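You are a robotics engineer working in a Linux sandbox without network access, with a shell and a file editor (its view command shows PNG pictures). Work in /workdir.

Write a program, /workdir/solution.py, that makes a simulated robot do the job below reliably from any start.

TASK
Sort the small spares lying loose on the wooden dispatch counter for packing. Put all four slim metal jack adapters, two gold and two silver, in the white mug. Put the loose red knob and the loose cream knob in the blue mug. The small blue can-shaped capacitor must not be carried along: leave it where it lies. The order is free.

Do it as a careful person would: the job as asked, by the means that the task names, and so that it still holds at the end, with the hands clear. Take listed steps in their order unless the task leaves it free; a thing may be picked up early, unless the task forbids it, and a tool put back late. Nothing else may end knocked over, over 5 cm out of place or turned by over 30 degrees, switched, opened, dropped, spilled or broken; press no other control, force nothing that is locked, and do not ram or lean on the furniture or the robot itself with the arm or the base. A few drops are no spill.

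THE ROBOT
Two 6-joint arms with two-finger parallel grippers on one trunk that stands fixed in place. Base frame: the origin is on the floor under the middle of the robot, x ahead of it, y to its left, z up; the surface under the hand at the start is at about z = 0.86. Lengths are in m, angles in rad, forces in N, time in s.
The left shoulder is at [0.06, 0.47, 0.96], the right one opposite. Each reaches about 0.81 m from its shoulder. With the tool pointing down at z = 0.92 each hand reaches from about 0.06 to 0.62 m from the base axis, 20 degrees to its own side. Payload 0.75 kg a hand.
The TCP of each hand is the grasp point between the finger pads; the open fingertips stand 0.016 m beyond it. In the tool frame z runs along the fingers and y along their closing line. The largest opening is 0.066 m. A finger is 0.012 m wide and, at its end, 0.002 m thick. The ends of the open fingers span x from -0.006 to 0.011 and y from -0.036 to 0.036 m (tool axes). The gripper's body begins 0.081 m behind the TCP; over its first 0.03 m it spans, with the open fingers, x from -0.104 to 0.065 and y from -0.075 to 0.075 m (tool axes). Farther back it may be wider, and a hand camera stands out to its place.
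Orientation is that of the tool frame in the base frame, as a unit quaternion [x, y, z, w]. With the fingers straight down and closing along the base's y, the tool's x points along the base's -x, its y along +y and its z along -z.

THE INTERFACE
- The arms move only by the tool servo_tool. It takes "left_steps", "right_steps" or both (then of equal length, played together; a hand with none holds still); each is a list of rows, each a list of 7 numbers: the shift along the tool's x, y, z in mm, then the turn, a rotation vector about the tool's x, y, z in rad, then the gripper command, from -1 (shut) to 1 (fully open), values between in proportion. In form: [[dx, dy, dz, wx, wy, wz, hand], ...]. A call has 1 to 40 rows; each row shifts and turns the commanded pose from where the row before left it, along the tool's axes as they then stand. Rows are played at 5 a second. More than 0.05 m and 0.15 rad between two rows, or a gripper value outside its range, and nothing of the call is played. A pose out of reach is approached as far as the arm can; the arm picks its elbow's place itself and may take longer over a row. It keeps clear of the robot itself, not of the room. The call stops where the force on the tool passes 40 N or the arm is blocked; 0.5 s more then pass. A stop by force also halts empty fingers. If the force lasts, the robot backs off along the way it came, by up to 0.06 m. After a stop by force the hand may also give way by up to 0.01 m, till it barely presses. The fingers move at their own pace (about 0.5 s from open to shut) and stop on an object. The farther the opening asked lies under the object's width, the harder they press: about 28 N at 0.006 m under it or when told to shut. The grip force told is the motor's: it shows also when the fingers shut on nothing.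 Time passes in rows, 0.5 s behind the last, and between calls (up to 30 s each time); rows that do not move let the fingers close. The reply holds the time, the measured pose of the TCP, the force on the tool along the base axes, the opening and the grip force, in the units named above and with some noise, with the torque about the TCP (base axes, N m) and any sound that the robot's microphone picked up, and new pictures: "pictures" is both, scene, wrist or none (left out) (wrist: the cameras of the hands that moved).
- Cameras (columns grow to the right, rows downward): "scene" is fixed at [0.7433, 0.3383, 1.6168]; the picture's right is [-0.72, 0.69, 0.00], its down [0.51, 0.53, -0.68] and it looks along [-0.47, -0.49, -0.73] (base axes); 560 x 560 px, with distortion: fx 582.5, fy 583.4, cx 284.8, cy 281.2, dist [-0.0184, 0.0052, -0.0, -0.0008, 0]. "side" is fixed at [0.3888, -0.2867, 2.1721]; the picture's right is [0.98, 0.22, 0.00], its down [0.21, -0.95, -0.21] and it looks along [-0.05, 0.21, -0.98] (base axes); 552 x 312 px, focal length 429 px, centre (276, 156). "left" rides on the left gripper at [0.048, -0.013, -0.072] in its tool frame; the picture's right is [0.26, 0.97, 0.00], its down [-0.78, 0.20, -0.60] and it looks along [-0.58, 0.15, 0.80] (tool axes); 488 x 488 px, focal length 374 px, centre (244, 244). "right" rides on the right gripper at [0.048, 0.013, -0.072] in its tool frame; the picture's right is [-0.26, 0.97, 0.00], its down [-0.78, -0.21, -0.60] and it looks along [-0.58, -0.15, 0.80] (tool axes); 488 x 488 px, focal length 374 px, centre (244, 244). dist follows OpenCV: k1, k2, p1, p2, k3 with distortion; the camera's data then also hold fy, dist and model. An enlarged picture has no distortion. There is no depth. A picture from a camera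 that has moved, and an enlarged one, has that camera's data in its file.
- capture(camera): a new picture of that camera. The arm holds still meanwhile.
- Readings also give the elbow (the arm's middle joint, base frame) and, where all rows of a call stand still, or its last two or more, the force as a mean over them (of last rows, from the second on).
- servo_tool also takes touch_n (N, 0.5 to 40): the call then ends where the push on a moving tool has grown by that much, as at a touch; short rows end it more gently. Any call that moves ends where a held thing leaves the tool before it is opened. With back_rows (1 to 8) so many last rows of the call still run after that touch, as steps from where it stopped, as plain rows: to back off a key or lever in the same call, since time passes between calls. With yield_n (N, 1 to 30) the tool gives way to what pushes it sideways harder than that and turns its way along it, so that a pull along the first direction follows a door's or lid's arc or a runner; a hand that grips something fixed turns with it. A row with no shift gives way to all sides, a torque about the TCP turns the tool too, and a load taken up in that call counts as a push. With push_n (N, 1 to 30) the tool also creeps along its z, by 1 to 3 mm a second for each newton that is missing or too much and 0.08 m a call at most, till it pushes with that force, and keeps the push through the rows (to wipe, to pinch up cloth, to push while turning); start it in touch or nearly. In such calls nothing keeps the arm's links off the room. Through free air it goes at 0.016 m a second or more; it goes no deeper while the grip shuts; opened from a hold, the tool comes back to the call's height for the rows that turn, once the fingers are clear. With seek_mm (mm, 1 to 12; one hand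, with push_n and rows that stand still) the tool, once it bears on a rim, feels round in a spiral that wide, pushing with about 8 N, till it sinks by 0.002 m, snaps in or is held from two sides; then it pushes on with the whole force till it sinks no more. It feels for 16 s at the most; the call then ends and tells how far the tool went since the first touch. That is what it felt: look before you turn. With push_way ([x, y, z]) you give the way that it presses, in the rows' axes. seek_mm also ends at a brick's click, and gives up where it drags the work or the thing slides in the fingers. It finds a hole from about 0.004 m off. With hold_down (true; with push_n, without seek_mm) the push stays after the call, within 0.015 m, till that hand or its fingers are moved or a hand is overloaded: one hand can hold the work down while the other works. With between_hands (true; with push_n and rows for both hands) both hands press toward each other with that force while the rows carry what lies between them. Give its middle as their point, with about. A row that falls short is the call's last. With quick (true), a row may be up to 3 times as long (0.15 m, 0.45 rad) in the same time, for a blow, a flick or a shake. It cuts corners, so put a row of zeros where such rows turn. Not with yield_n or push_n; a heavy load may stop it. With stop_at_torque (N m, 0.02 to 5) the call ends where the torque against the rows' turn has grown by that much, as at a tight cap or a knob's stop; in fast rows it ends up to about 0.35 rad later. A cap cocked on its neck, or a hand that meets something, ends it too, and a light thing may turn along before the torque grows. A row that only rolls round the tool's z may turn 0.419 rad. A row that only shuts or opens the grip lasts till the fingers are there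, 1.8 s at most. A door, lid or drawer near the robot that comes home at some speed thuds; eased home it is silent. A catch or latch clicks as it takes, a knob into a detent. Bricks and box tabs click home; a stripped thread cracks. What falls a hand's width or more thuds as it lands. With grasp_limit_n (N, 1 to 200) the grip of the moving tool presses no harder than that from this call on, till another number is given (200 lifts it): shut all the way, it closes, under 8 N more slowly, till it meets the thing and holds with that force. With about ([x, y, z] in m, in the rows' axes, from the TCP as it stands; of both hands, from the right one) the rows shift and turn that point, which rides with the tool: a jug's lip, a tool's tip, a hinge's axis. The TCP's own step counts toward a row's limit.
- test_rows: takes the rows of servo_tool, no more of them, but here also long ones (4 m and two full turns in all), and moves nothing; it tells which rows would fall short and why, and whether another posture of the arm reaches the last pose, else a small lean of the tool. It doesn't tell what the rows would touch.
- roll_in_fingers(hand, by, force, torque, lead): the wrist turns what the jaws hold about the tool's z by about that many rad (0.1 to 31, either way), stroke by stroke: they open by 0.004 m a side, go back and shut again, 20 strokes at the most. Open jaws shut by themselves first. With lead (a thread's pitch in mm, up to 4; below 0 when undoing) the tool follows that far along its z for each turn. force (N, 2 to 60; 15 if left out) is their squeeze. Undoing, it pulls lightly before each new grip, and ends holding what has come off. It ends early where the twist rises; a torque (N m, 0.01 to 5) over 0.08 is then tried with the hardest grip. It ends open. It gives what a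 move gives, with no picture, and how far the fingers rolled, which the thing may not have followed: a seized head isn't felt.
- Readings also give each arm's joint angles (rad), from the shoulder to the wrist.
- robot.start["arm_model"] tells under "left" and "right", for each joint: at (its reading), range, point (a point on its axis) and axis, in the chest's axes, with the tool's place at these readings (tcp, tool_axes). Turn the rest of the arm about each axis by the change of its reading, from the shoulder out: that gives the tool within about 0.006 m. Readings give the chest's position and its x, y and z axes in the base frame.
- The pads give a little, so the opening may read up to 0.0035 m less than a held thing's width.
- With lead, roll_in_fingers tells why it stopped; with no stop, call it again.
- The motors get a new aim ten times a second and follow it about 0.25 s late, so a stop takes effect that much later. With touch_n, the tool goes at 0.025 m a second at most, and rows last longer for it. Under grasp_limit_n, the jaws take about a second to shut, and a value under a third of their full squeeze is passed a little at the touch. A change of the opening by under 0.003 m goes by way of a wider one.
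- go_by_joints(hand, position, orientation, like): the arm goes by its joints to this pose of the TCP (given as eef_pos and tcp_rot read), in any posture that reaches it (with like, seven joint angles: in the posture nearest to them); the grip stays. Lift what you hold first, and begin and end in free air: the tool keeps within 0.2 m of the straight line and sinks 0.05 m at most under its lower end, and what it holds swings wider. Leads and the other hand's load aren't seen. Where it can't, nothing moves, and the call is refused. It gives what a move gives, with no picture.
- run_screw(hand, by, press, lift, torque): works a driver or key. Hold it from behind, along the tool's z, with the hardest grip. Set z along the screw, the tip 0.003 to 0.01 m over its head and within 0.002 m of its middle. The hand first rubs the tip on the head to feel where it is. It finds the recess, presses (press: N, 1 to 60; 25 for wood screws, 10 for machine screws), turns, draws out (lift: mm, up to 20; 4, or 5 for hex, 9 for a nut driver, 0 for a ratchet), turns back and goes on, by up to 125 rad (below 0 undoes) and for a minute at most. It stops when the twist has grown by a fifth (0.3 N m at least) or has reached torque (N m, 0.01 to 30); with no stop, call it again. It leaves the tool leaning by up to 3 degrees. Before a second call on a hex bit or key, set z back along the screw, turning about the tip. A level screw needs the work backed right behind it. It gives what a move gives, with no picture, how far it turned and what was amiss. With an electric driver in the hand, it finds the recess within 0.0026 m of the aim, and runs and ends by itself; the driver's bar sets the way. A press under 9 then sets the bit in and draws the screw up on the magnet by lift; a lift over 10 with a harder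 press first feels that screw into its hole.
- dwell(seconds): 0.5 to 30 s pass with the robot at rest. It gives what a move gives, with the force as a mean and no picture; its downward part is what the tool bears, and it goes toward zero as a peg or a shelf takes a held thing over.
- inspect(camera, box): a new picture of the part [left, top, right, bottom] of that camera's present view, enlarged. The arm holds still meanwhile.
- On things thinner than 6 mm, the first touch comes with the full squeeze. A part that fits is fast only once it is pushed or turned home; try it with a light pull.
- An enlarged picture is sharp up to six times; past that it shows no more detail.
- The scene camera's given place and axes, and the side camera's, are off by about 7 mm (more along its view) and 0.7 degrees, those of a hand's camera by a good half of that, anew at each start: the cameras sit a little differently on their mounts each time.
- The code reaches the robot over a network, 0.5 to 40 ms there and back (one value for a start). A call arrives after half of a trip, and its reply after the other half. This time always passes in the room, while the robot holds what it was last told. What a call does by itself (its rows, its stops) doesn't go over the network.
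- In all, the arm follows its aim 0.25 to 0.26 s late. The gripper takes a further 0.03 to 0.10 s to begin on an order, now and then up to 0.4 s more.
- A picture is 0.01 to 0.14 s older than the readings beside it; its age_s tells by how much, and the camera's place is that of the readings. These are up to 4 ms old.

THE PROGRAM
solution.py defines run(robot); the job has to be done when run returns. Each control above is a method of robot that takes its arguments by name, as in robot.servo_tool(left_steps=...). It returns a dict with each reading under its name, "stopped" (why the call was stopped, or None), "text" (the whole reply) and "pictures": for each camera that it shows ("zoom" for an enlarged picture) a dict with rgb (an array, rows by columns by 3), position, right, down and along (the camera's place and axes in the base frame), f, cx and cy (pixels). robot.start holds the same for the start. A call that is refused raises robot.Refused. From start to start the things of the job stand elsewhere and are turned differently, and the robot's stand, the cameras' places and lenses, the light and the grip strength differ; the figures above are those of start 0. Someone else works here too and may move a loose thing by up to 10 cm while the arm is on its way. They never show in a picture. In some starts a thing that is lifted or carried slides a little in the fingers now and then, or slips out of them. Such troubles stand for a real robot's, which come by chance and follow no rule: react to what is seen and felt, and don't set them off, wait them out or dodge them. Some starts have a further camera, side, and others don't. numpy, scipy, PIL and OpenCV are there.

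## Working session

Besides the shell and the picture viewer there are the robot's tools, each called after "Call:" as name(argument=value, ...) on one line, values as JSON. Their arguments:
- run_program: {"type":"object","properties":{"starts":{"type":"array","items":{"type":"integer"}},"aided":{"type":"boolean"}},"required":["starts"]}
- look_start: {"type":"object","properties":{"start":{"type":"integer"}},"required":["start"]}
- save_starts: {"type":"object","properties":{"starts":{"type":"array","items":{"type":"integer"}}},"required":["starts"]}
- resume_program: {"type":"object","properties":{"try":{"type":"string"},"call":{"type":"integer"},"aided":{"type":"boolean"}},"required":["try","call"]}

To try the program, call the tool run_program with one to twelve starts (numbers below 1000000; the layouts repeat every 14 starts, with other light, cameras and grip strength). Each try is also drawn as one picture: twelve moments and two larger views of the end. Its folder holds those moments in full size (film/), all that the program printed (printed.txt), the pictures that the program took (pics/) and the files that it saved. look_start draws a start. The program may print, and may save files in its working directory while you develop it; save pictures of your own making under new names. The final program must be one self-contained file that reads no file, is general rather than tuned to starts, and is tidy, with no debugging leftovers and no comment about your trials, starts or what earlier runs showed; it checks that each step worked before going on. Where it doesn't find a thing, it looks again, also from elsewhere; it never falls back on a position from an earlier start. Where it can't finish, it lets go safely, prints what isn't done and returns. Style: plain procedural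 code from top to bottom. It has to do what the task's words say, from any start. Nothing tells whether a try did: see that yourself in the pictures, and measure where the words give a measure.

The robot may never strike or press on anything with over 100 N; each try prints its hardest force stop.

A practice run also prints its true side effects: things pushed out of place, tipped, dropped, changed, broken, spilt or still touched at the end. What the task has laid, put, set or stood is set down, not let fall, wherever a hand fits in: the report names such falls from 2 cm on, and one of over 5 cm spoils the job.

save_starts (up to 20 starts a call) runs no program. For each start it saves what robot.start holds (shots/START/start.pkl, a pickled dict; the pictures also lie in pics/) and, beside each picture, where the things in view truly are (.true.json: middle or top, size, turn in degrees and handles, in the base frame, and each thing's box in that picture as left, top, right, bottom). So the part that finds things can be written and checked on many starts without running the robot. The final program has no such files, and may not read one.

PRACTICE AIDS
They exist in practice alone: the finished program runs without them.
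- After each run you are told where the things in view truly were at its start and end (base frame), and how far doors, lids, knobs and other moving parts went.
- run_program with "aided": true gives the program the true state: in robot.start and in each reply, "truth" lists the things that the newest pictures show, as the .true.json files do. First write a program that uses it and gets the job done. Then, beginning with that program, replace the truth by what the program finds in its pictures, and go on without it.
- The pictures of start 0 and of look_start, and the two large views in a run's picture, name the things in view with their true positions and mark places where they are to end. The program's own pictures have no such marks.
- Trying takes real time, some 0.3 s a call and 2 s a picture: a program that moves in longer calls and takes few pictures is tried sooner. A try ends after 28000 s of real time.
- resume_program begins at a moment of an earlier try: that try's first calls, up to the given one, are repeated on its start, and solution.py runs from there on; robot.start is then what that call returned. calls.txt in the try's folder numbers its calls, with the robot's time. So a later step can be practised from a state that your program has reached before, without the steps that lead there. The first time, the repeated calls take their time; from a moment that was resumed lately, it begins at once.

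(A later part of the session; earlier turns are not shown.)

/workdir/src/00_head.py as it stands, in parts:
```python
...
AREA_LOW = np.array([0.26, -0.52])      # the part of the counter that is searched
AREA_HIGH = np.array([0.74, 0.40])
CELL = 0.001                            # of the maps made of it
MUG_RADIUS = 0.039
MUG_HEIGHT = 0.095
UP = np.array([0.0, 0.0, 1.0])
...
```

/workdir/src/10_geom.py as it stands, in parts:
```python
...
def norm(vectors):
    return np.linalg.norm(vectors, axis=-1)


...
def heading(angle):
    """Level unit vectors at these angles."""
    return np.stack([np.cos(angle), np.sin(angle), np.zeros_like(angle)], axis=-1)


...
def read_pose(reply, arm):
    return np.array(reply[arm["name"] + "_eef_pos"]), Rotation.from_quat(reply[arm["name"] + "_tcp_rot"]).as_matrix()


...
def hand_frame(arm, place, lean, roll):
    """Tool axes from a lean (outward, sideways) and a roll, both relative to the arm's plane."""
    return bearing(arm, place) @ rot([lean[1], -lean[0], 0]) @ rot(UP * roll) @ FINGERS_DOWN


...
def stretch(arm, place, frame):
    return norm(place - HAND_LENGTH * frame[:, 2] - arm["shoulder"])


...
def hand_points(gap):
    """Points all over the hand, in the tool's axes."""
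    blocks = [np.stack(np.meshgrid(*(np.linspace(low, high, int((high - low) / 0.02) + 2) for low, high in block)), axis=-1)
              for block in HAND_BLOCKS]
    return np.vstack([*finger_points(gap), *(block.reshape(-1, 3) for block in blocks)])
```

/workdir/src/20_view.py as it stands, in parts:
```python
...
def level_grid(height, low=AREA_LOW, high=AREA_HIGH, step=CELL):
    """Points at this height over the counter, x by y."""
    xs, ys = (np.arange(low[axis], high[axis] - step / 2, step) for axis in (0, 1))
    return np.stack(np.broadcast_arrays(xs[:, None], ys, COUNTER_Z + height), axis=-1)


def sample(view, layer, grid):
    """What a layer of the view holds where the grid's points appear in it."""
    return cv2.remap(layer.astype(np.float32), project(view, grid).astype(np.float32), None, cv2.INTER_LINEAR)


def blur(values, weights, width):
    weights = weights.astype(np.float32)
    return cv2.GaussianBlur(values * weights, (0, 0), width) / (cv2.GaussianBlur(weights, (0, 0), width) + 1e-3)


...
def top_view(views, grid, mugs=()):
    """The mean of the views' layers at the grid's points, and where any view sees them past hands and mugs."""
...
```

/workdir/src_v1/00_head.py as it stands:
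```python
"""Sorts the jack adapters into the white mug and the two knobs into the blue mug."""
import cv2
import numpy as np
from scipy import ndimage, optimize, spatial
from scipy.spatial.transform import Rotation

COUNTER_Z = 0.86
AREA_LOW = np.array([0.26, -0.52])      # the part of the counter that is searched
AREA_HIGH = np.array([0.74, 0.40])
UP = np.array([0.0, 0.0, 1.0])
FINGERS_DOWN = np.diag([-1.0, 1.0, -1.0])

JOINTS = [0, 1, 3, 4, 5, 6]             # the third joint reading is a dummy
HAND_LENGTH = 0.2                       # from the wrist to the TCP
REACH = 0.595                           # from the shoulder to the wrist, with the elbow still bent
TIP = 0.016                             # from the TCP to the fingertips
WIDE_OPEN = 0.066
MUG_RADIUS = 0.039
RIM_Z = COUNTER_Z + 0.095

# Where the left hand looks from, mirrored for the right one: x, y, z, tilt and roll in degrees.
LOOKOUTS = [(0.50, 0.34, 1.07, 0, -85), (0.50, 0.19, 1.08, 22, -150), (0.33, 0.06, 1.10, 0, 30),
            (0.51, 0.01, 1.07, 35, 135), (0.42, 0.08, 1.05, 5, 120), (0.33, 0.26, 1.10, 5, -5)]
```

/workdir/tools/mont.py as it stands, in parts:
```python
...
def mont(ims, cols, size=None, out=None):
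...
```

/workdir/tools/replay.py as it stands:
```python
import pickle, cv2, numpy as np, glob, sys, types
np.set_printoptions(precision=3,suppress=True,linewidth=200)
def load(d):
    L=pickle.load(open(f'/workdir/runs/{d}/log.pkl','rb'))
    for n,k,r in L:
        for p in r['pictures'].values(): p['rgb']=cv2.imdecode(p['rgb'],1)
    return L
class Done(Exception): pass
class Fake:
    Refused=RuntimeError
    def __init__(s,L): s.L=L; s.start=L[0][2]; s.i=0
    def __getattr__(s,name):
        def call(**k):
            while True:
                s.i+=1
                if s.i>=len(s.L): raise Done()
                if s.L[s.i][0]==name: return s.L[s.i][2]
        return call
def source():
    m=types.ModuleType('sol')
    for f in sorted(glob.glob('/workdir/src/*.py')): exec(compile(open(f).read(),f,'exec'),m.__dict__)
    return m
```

View /workdir/view/a.png

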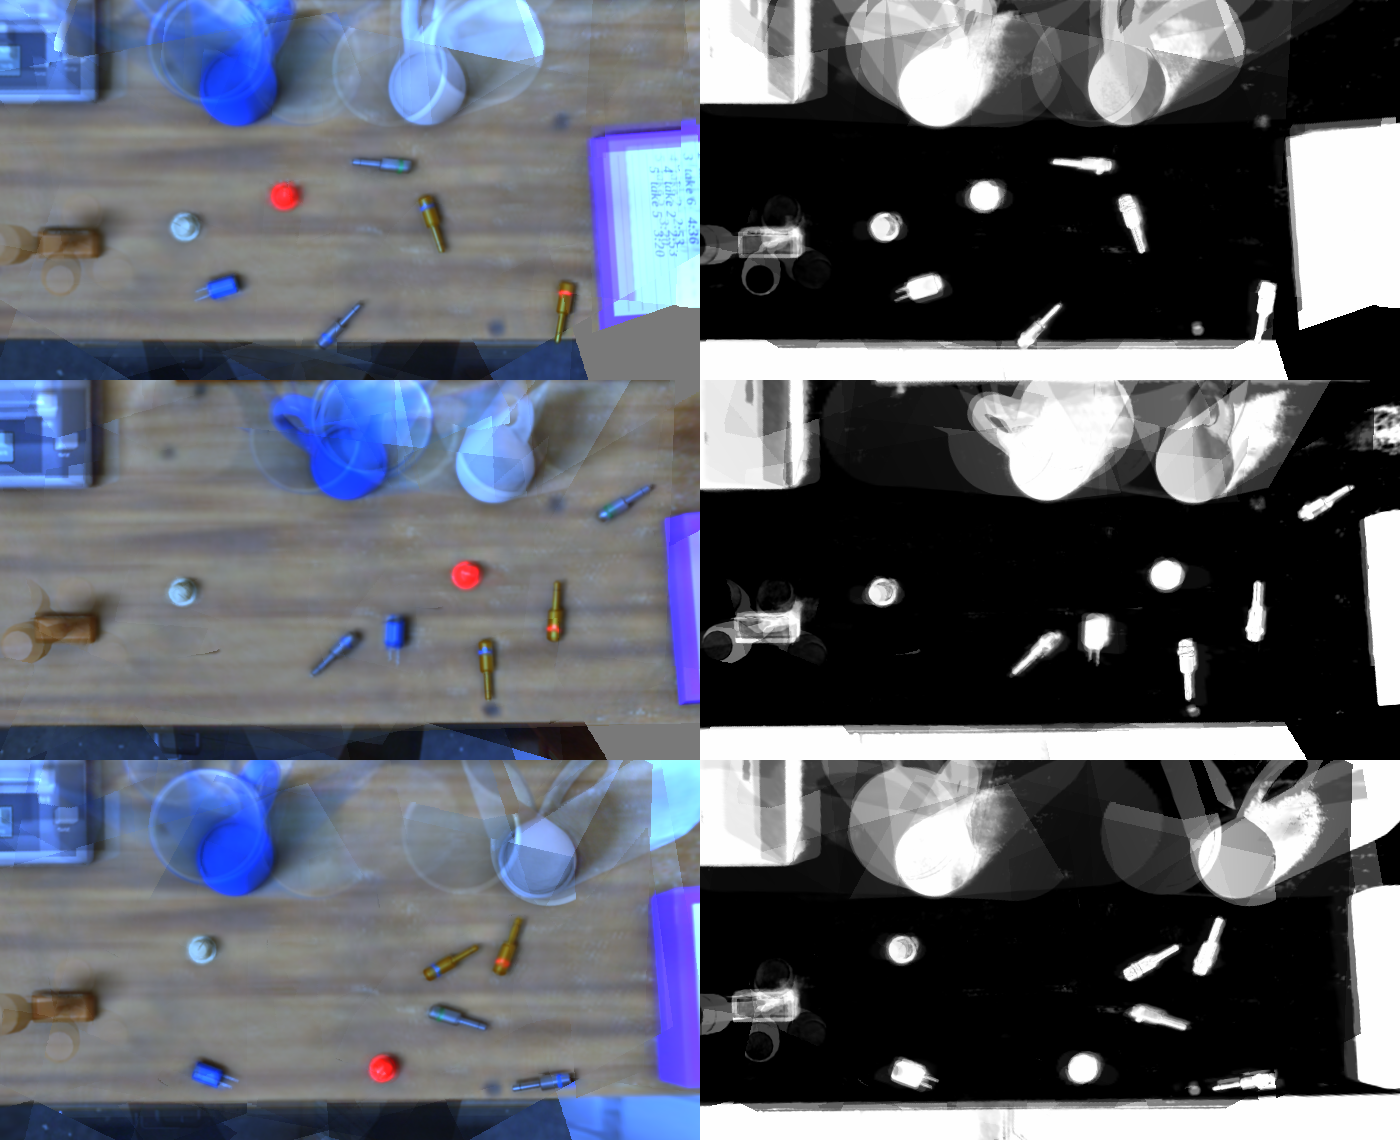

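```bash
cd /workdir && cat > src/40_find.py <<'EOF'
# ---------------------------------------------------------------- finding things

def disc(radius):
    return cv2.getStructuringElement(cv2.MORPH_ELLIPSE, (2 * round(radius / CELL) + 1,) * 2)


def match_shape(layer, inside, around):
    """How much higher the layer is inside the shape than around it, for each place of the shape."""
    kernel = (inside / inside.sum() - around / around.sum()).astype(np.float32)
    return cv2.filter2D(layer, -1, kernel, borderType=cv2.BORDER_CONSTANT)


def peak(scores):
    return np.unravel_index(np.argmax(scores), scores.shape)


def rim_scores(views, grid):
    """How well a mug's bright rim fits about each of the grid's points, from -1 to 1."""
    _, _, bright, _, seen = top_view(views, grid)
    ridge = seen * np.clip((bright - blur(bright, seen, 3)) / 0.05, -1, 1)
    ring = (abs(norm(STENCIL) - MUG_RADIUS + 0.002) < 0.0008).astype(np.float32)
    total, count = (cv2.filter2D(layer.astype(np.float32), -1, ring, borderType=cv2.BORDER_CONSTANT) for layer in (ridge, seen))
    return total / np.maximum(count, 0.4 * ring.sum())


def find_mugs(views):
    """The middles of the mugs' rims, by colour."""
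    grid = level_grid(MUG_HEIGHT)
    scores, mugs = rim_scores(views, grid), {}
    while scores.max() > 0.5 and len(mugs) < 2:
        mug = grid[peak(scores)]
        red = top_view(views, level_grid(0.02, mug - 0.01, mug + 0.01))[0].mean()
        print("mug", mug, scores.max(), red)
        mugs.setdefault("blue" if red < -0.4 else "white", mug)
        scores[norm(grid - mug) < 1.8 * MUG_RADIUS] = 0
    print("next", scores.max())
    return mugs


def handle_way(views, mug):
    """The direction in which the mug's handle stands out."""
    ways = heading(np.radians(np.arange(0, 360, 3)))
    arc = np.linspace(-1.0, 1.0, 9)[:, None]
    red = top_view(views, mug + ways[:, None] * (MUG_RADIUS + 0.031 * np.cos(arc)) + UP * (0.028 * np.sin(arc) - 0.045), [mug])[0]
    pale = np.maximum(-red, 0).mean(axis=1)
    return ways[np.argmax(pale - np.maximum(np.roll(pale, 5), np.roll(pale, -5)))]


def footprint(kind, way):
    """The cells that a knob, or an adapter with its pin pointing this way, covers about its grip point."""
    if kind == "knob":
        return norm(STENCIL) < 0.0125
    along, across = STENCIL @ way, abs(STENCIL @ np.cross(UP, way))
    return (abs(along) < 0.0145) & (across < 0.0062) | (along > 0) & (along < 0.0435) & (across < 0.0032)


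def spare_name(kind, red, yellow, bright):
    """Which spare has this shape and colour, if any."""
    if kind == "knob":
        return "red knob" if red > 0.35 else "cream knob" if -0.3 < red < -0.02 and bright > 0.05 else None
    return "gold adapter" if yellow > 0.22 and red < 0.35 else "silver adapter" if -0.35 < red < -0.04 else None


def find_spares(views, mugs, low=AREA_LOW, high=AREA_HIGH):
    """The knobs and adapters that lie in this part of the counter, the clearest first."""
    grid = level_grid(0.006, low, high)
    *colours, unlike, seen = top_view(views, grid, mugs)
    small = seen * cv2.morphologyEx(np.where(seen, unlike, 1), cv2.MORPH_TOPHAT, disc(0.019))
    shapes = [("knob", heading(0.0))] + [("adapter", way) for way in heading(np.radians(np.arange(0, 360, 5)))]
    scores, best = np.zeros_like(small), np.zeros(small.shape, int)
    for index, shape in enumerate(shapes):
        away = CELL * ndimage.distance_transform_edt(~footprint(*shape))
        score = match_shape(small, away == 0, (away > 0.002) & (away < 0.007))
        best[score > scores] = index
        scores = np.maximum(scores, score)
    spares = []
    while scores.max() > 0.3:
        cell = peak(scores)
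        kind, way = shapes[best[cell]]
        cells = (cell + STENCIL[footprint(kind, way)][:, :2] / CELL).T
        colour = [ndimage.map_coordinates(layer, cells, order=0).mean() for layer in colours]
        name = spare_name(kind, *colour)
        spares.append({"name": name, "kind": kind, "place": grid[cell], "way": way, "score": scores[cell], "colour": colour})
        for along in (0, 0.028 * (kind == "adapter")):
            scores[norm(grid - grid[cell] - along * way) < 0.016] = 0
    return spares


EOF
python3 - <<'EOF'
s=open('/workdir/src/00_head.py').read()
s=s.replace('''MUG_RADIUS = 0.039''','''STENCIL = CELL * np.dstack([*np.mgrid[-50:51, -50:51], np.zeros((101, 101))])
MUG_RADIUS = 0.039''')
open('/workdir/src/00_head.py','w').write(s)
EOF
cat > tools/t_find.py <<'EOF'
import sys,glob,time; sys.path.insert(0,'/workdir/tools')
from replay import *; from mont import mont
S=source()
for f in sorted(glob.glob('/tmp/cal_*.pkl'))[int(sys.argv[1]):int(sys.argv[2])]:
    job,V,T=pickle.load(open(f,'rb')); t=time.process_time()
    print(f)
    mugs=S.find_mugs(V)
    for c,m in mugs.items():
        tr=min([t for t in T if t['name']=='mug'],key=lambda t:S.norm(m[:2]-t['centre'][:2])); w=S.handle_way(V,m)
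        print('  ',c,((m-tr['centre']+0.018*S.heading(np.radians(tr['yaw'])))[:2]*1000).round(),'handle',round(np.degrees(np.arctan2(w[1],w[0]))),tr['yaw'])
    for s in S.find_spares(V,mugs.values()):
        mid=s['place']+0.014*s['way']*(s['kind']=='adapter')
        tr=min(T,key=lambda t:S.norm(mid[:2]-t['centre'][:2]))
        if s['score']>0.45: print('  ',s['name'],s['kind'],round(float(s['score']),2),np.round(s['colour'],2),tr['name'],((mid-tr['centre'])[:2]*1000).round(),round((np.degrees(np.arctan2(s['way'][1],s['way'][0]))-tr.get('yaw',0)+90)%360-180) if s['kind']=='adapter' else '')
    print(time.process_time()-t)
EOF
python3 tools/t_find.py 0 4
```

```text
/tmp/cal_005_start13.pkl
mug [ 0.578 -0.049  0.955] 1.0 -0.4790023
mug [ 0.575 -0.195  0.955] 0.9981363 -0.1325201
next 0.569248
   blue [2. 6.] handle 72 71.0
   white [3. 6.] handle -51 -51.0
   gold adapter adapter 0.85 [ 0.12  0.44 -0.32] jack adapter [3. 3.] 179
   silver adapter adapter 0.85 [-0.16 -0.19 -0.15] jack adapter [5. 3.] 179
   gold adapter adapter 0.83 [ 0.02  0.31 -0.27] jack adapter [4. 3.] -178
   silver adapter adapter 0.71 [-0.13 -0.2  -0.31] jack adapter [3. 2.] 177
   cream knob knob 0.67 [-0.12 -0.08  0.22] spare knob [0. 5.] 
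   None adapter 0.62 [ 0.51  0.21 -0.63] shrink wrapper hood [ -7. 176.] -95
   red knob knob 0.6 [ 0.87 -0.06 -0.71] spare knob [2. 7.] 
   None knob 0.53 [-0.26 -0.42 -0.59] capacitor [16.  2.] 
   None adapter 0.49 [ 0.11  0.11 -0.36] jack adapter [  77. -122.] 159
   silver adapter adapter 0.49 [-0.14 -0.13 -0.08] jack adapter [-3. 17.] 179
   None adapter 0.48 [ 0.1   0.11 -0.45] jack adapter [ 72. -60.] -31
2.96017334
/tmp/cal_005_start5.pkl
mug [0.581 0.03  0.955] 1.0 -0.4526043
mug [ 0.576 -0.266  0.955] 0.9931001 -0.13751107
next 0.6073406
   blue [1. 9.] handle 147 147.0
   white [6. 9.] handle -90 -90.0
   gold adapter adapter 0.85 [ 0.04  0.37 -0.4 ] jack adapter [5. 3.] -179
   silver adapter adapter 0.8 [-0.17 -0.15 -0.18] jack adapter [8. 4.] 179
   gold adapter adapter 0.69 [ 0.07  0.31 -0.3 ] jack adapter [11.  7.] -174
   silver adapter adapter 0.69 [-0.14 -0.2  -0.22] jack adapter [2. 6.] -178
   cream knob knob 0.66 [-0.13 -0.1   0.28] spare knob [-1.  7.] 
   red knob knob 0.64 [ 0.86 -0.06 -0.76] spare knob [4. 7.] 
   None knob 0.62 [-0.33 -0.53 -0.27] capacitor [4. 0.] 
   silver adapter adapter 0.49 [-0.11 -0.15  0.53] rewinder crank [-77. -38.] 100
3.12245656
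/tmp/cal_005_start8.pkl
mug [0.612 0.047 0.955] 1.0 -0.56988466
mug [ 0.611 -0.153  0.955] 0.9951717 -0.15211546
next 0.53072935
   blue [-1. -3.] handle 81 90.0
   white [-2. -3.] handle 27 -90.0
   gold adapter adapter 0.89 [ 0.05  0.42 -0.39] jack adapter [-1. -3.] -179
   gold adapter adapter 0.86 [ 0.18  0.55 -0.52] jack adapter [-0. -1.] 178
   silver adapter adapter 0.82 [-0.17 -0.15 -0.17] jack adapter [-1. -6.] 178
   silver adapter adapter 0.76 [-0.15 -0.23 -0.21] jack adapter [ 1. -4.] 179
   cream knob knob 0.69 [-0.12 -0.06  0.2 ] spare knob [ 0. -3.] 
   red knob knob 0.66 [ 0.88 -0.07 -0.8 ] spare knob [-1. -2.] 
   None knob 0.56 [-0.34 -0.49 -0.4 ] capacitor [2. 9.] 
   None adapter 0.56 [ 0.15  0.05 -0.78] top label drawer [130. 141.] -95
   None adapter 0.52 [ 0.11  0.11 -0.47] rewinder crank [-114. -135.] -175
   None adapter 0.52 [ 0.17  0.05 -0.88] top label drawer [114. 142.] -95
   silver adapter adapter 0.51 [-0.11 -0.09 -0.16] jack adapter [ -1. -22.] -177
   gold adapter adapter 0.48 [ 0.03  0.26 -0.29] jack adapter [-9. 11.] -179
   None adapter 0.48 [ 0.09  0.14 -0.79] rubber stamp [13. -9.] -95
   gold adapter adapter 0.46 [ 0.13  0.37 -0.34] jack adapter [ 2. 15.] 178
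2.904463002000001
/tmp/cal_006_start28.pkl
mug [0.571 0.062 0.955] 1.0 -0.52856535
mug [ 0.572 -0.127  0.955] 0.97760737 -0.1407953
next 0.57453364
   blue [4. 2.] handle -39 -45.0
   white [4. 1.] handle 21 27.0
   gold adapter adapter 0.87 [ 0.13  0.42 -0.31] jack adapter [ 6. -2.] -180
   silver adapter adapter 0.84 [-0.18 -0.17 -0.06] jack adapter [ 5. -2.] -180
   gold adapter adapter 0.79 [ 0.03  0.32 -0.29] jack adapter [ 5. -1.] -178
   None adapter 0.77 [ 0.3   0.08 -1.17] top label drawer [ 78. 142.] 90
   gold adapter adapter 0.72 [ 0.31  0.22 -1.14] shrink wrapper hood [ 24. 175.] -95
   gold adapter adapter 0.71 [ 0.31  0.23 -0.99] shrink wrapper hood [-50. 175.] -90
   gold adapter adapter 0.69 [ 0.32  0.23 -1.13] shrink wrapper hood [  8. 175.] -95
   cream knob knob 0.68 [-0.14 -0.11  0.33] spare knob [4. 2.] 
   silver adapter adapter 0.68 [-0.15 -0.23 -0.2 ] jack adapter [5. 0.] 179
   None knob 0.61 [-0.34 -0.51 -0.26] capacitor [ 6. -3.] 
   red knob knob 0.59 [ 0.86 -0.04 -0.88] spare knob [4. 1.] 
   None adapter 0.54 [ 0.01 -0.   -0.81] scale tare button [127. -55.] 95
   silver adapter adapter 0.5 [-0.15 -0.23  0.42] mug [49. 11.] 53
   None adapter 0.49 [ 0.24  0.15 -0.83] shrink wrapper hood [ 40. 175.] 95
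   silver adapter adapter 0.48 [-0.13 -0.1  -0.08] jack adapter [  4. -18.] -180
2.7285862210000005
```

```bash
cd /workdir && ls src tools /tmp/cal_*
python3 - <<'EOF'
s=open('/workdir/src/40_find.py').read()
a=s.index('def find_mugs'); b=s.index('def handle_way')
s=s[:a]+'''def find_mugs(views):
    """The middles of the mugs' rims, by colour."""
    grid = level_grid(MUG_HEIGHT)
    scores, mugs = rim_scores(views, grid), {}
    while scores.max() > 0.65 and len(mugs) < 2:
        mug = grid[peak(scores)]
        red = top_view(views, level_grid(0.01, mug - 0.02, mug + 0.02))[0].mean()
        print("mug", mug, scores.max(), red)
        mugs.setdefault("blue" if red < -0.28 else "white", mug)
        scores[norm(grid - mug) < 1.8 * MUG_RADIUS] = 0
    print("next", scores.max())
    return mugs


'''+s[b:]
s=s.replace('(bright - blur(bright, seen, 3)) / 0.05','(bright - blur(bright, seen, 3)) / 0.1')
s=s.replace('return norm(STENCIL) < 0.0125','return norm(STENCIL) < 0.0135')
s=s.replace('''    small = seen * cv2.morphologyEx(np.where(seen, unlike, 1), cv2.MORPH_TOPHAT, disc(0.019))
''','''    framed = np.pad(np.where(seen, unlike, 1), 40, constant_values=1)
    small = seen * cv2.morphologyEx(framed, cv2.MORPH_TOPHAT, disc(0.019))[40:-40, 40:-40]
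''')
s=s.replace('''        for along in (0, 0.028 * (kind == "adapter")):
            scores[norm(grid - grid[cell] - along * way) < 0.016] = 0''','''        for along in (0, 0.028 * (kind == "adapter")):
            scores[norm(grid - grid[cell] - along * way) < 0.03] = 0''')
s=s.replace('(away > 0.002) & (away < 0.007)','(away > 0.003) & (away < 0.008)')
open('/workdir/src/40_find.py','w').write(s)
EOF
python3 tools/t_find.py 3 10 | grep -v -E 'adapter 0.[789].*jack adapter \[ ?-?[0-9]+\. +-?[0-9]\.\] -?1[78]'
```

```text
/tmp/cal_005_start13.pkl
/tmp/cal_005_start5.pkl
/tmp/cal_005_start8.pkl
/tmp/cal_006_start28.pkl
/tmp/cal_006_start29.pkl
/tmp/cal_006_start30.pkl
/tmp/cal_006_start31.pkl
/tmp/cal_006_start32.pkl
/tmp/cal_006_start34.pkl
/tmp/cal_006_start35.pkl

src:
00_head.py
10_geom.py
20_view.py
30_calib.py
40_find.py
50_move.py

tools:
devwrap.py
e2.py
e3.py
e4.py
explib.py
fit1.py
geo.py
kin.py
mont.py
mp.py
reg.pkl
reg.py
replay.py
summ.py
t_cal.py
t_db.py
t_find.py
t_fing.py
t_fuse.py
t_fuse2.py
t_sift.py
/tmp/cal_006_start28.pkl
mug [0.572 0.062 0.955] 0.99967843 -0.5306351
mug [ 0.572 -0.127  0.955] 0.9300922 -0.14097844
next 0.47619122
   blue [5. 2.] handle -42 -45.0
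   white [4. 1.] handle 21 27.0
   red knob knob 0.81 [ 0.82 -0.04 -0.84] spare knob [4. 1.] 
   cream knob knob 0.8 [-0.14 -0.1   0.3 ] spare knob [4. 1.] 
   silver adapter adapter 0.69 [-0.15 -0.23 -0.2 ] jack adapter [5. 0.] 179
   None knob 0.69 [-0.33 -0.49 -0.3 ] capacitor [ 7. -8.] 
   None knob 0.59 [-0.02 -0.06 -0.66] scale tare button [139. -50.] 
   None adapter 0.57 [ 0.02 -0.01 -0.87] scale tare button [123. -53.] -90
   silver adapter adapter 0.53 [-0.15 -0.23  0.42] mug [49. 11.] 53
   None adapter 0.49 [ 0.02  0.   -0.83] scale tare button [ 93. -53.] -90
2.607177025
/tmp/cal_006_start29.pkl
mug [ 0.538 -0.066  0.955] 1.0 -0.5411117
mug [ 0.558 -0.249  0.955] 0.949447 -0.12449275
next 0.50632936
   blue [-5.  1.] handle -42 -45.0
   white [-6.  2.] handle 27 31.0
   red knob knob 0.87 [ 0.85 -0.03 -0.98] spare knob [-5.  0.] 
   cream knob knob 0.8 [-0.14 -0.14  0.38] spare knob [-5.  1.] 
   None knob 0.76 [-0.32 -0.49 -0.41] capacitor [2. 6.] 
   None adapter 0.54 [-0.01 -0.03 -0.8 ] scale tare button [123. -54.] 100
   silver adapter adapter 0.49 [-0.12 -0.2   0.37] mug [51. -3.] -141
2.51601069
/tmp/cal_006_start30.pkl
mug [0.558 0.077 0.955] 1.0 -0.47805047
mug [ 0.577 -0.272  0.955] 0.89384663 -0.11144083
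next 0.48402682
   blue [11.  1.] handle -81 -85.0
   white [11.  1.] handle 159 159.0
   red knob knob 0.81 [ 0.86 -0.07 -0.79] spare knob [11.  0.] 
   cream knob knob 0.81 [-0.13 -0.09  0.36] spare knob [11.  0.] 
   None knob 0.76 [-0.32 -0.48 -0.49] capacitor [17.  7.] 
   None adapter 0.55 [ 0.02  0.   -0.92] scale tare button [123. -54.] -90
   None adapter 0.46 [ 0.01 -0.01 -0.76] scale tare button [ 93. -55.] -95
2.291823849
/tmp/cal_006_start31.pkl
mug [ 0.562 -0.063  0.955] 1.0 -0.564982
mug [ 0.577 -0.261  0.955] 0.96968734 -0.09826007
next 0.48930526
   blue [4. 6.] handle 3 2.0
   white [5. 7.] handle 90 96.0
   red knob knob 0.84 [ 0.82 -0.05 -0.84] spare knob [6. 4.] 
   cream knob knob 0.79 [-0.13 -0.08  0.37] spare knob [4. 5.] 
   None knob 0.73 [-0.31 -0.5  -0.58] capacitor [13.  4.] 
   None adapter 0.55 [ 0.08  0.14 -0.58] mug [ 65. -63.] -86
   None knob 0.54 [-0.02 -0.05 -0.71] parcel scale [  13. -145.] 
2.3450509289999992
/tmp/cal_006_start32.pkl
mug [0.561 0.066 0.955] 0.96759 -0.5567
mug [ 0.558 -0.236  0.955] 0.7720714 -0.12528418
next 0.43336815
   blue [3. 9.] handle -30 -35.0
   white [5. 7.] handle 3 0.0
   red knob knob 0.86 [ 0.83 -0.02 -0.95] spare knob [4. 4.] 
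   cream knob knob 0.77 [-0.12 -0.08  0.25] spare knob [3. 6.] 
   None knob 0.75 [-0.3  -0.48 -0.51] capacitor [ 6. 13.] 
   None adapter 0.45 [-0.   -0.06 -0.74] scale tare button [ 88. -44.] -90
2.4176179110000007
/tmp/cal_006_start34.pkl
mug [ 0.554 -0.036  0.955] 1.0 -0.5433881
mug [ 0.551 -0.224  0.955] 0.9925583 -0.12540683
next 0.4926602
   blue [-8.  5.] handle -33 -38.0
   white [-8.  5.] handle 102 105.0
   red knob knob 0.85 [ 0.83 -0.04 -0.83] spare knob [-8.  4.] 
   cream knob knob 0.81 [-0.13 -0.1   0.3 ] spare knob [-9.  3.] 
   None knob 0.77 [-0.3  -0.51 -0.54] capacitor [1. 5.] 
2.34111137
/tmp/cal_006_start35.pkl
mug [0.527 0.002 0.955] 0.9993626 -0.54857737
mug [ 0.619 -0.164  0.955] 0.9699237 -0.19074896
next 0.5631551
   blue [-2.  6.] handle -6 -8.0
   white [-1.  8.] handle -39 -90.0
   red knob knob 0.85 [ 0.69 -0.04 -0.74] spare knob [-3.  5.] 
   cream knob knob 0.8 [-0.13 -0.09  0.3 ] spare knob [-3.  5.] 
   None knob 0.77 [-0.31 -0.5  -0.28] capacitor [-5. -1.] 
   None adapter 0.54 [-0.01  0.03 -0.45] mug [ 24. -26.] 15
   None adapter 0.48 [ 0.02 -0.01 -1.07] scale tare button [ -4. -46.] 90
2.3581566380000005
```

```bash
cd /workdir && cat > tools/layouts.py <<'EOF'
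import json,glob,numpy as np,pickle
def layout(s):
    T={}
    for f in glob.glob(f'/workdir/shots/{s}/pics/*.true.json')+glob.glob(f'/workdir/shots/{s+14}/pics/*.true.json'):
        for t in json.load(open(f))['things']: T[(t['name'],tuple(np.round(t['centre'],2)))]=t
    return list(T.values())
def mugs(T):
    M=[np.r_[np.array(t['centre'][:2])-0.018*np.array([np.cos(np.radians(t['yaw'])),np.sin(np.radians(t['yaw']))]),0.955] for t in T if t['name']=='mug']
    return sorted(M,key=lambda m:m[1])
EOF
cat > tools/opt_look.py <<'EOF'
import sys; sys.path.insert(0,'/workdir/tools')
from replay import *; from layouts import *; from mont import mont
S=source(); rng=np.random.default_rng(int(sys.argv[1]))
job,V,T=pickle.load(open('/tmp/cal_006_start28.pkl','rb'))
cams=[]
for arm in job['arms']:
    v=[v for v in V if v['arm'] is arm][0]; p,f=S.read_pose(v['reply'],arm); cams.append(((v['read'][0]-p)@f,f.T@v['read'][1],v['lens'],v['clear']))
G=S.level_grid(0.006,(0.30,-0.42),(0.67,0.30),0.02); P=G.reshape(-1,3)
M=[mugs(layout(s)) for s in (0,1,2,7,8,10)]
def occl(c,P,m):
    t=np.linspace(0,1,8)[:,None,None]*((0.955-P[:,2:])/(c[2]-P[:,2:])); return (S.norm((P+t*(c-P)-m)[...,:2])<0.041).any(0)
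H=S.hand_points(0.066)
def ev(l):
    W=[];D=[]
    for arm,(cp,cf,K,clear) in zip(job['arms'],cams):
        pl=np.array([l[0],l[1]*arm['side'],l[2]]); fr=S.hand_frame(arm,pl,(np.radians(l[3]),0),np.radians(l[4])*arm['side'])
        B=pl+H@fr.T
        if S.stretch(arm,pl,fr)>0.59 or B[:,0].max()>0.6 or B[:,2].min()<1.03 or B[:,0].min()<0.2: return None
        v={'place':pl+fr@cp,'frame':fr@cf,'lens':K}
        w=(S.sample(v,clear,G).ravel()>.99)*np.minimum((v['place'][2]-P[:,2])/S.norm(P-v['place'])**2/2.6,1)**1.5
        W.append(np.concatenate([w*~(occl(v['place'],P,m[0])|occl(v['place'],P,m[1])) for m in M])); D.append(np.tile((v['place']-P)[:,:2]/(v['place'][2]-P[:,2:]),(len(M),1)))
    W=np.array(W);D=np.array(D); D=D/np.sqrt(1+S.norm(D)[...,None]**2)
    return np.array([W.sum(0),(W*D[...,0]).sum(0),(W*D[...,1]).sum(0),(W*S.norm(D)**2).sum(0)],'f4')
def Q(A): return np.sqrt(np.maximum(A[...,0,:]*A[...,3,:]-A[...,1,:]**2-A[...,2,:]**2,0))+0.15*A[...,0,:]
C=[];E=[]
while len(C)<2500:
    l=(round(rng.uniform(.3,.6),2),round(rng.uniform(-.05,.48),2),round(rng.uniform(1.05,1.2),2),int(rng.integers(0,10)*5),int(rng.integers(-31,32)*5))
    e=ev(l)
    if e is not None: C.append(l);E.append(e)
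E=np.array(E); sel=list(range(7))
J=lambda A:(-1/(Q(A)+0.4)).mean(-1)
for it in range(4):
    for k in range(7):
        rest=sum(E[i] for j,i in enumerate(sel) if j!=k); sel[k]=int(np.argmax(J(rest+E)))
A=sum(E[i] for i in sel); print(J(A),sorted([C[i] for i in sel],key=lambda l:l[4]))
old=[ev(l) for l in S.LOOKOUTS]; print([o is None for o in old]); A0=sum(o for o in old if o is not None); print(J(A0))
ims=[np.dstack([np.clip(q*80,0,255).astype('u1')[::-1,::-1]]*3) for a in (A0,A) for q in Q(a).reshape(len(M),*G.shape[:2])[[0,2,4]]]
mont(ims,3,(400,220),'view/a.png')
EOF
python3 tools/opt_look.py 1; python3 tools/opt_look.py 2
```

```text
-0.425783 [(0.54, 0.21, 1.15, 30, -150), (0.52, 0.44, 1.1, 5, -100), (0.46, 0.4, 1.13, 10, -95), (0.38, 0.42, 1.19, 10, -90), (0.31, 0.38, 1.09, 5, -55), (0.36, -0.02, 1.16, 45, 135), (0.39, 0.07, 1.16, 35, 135)]
[False, False, True, True, False, False]
-0.85851455
-0.42802113 [(0.56, 0.07, 1.12, 45, -130), (0.5, 0.43, 1.17, 15, -110), (0.33, 0.43, 1.12, 15, -90), (0.4, 0.42, 1.14, 10, -85), (0.44, 0.27, 1.14, 5, -75), (0.43, 0.32, 1.16, 0, -70), (0.36, 0.05, 1.18, 40, 135)]
[False, False, True, True, False, False]
-0.85851455
```

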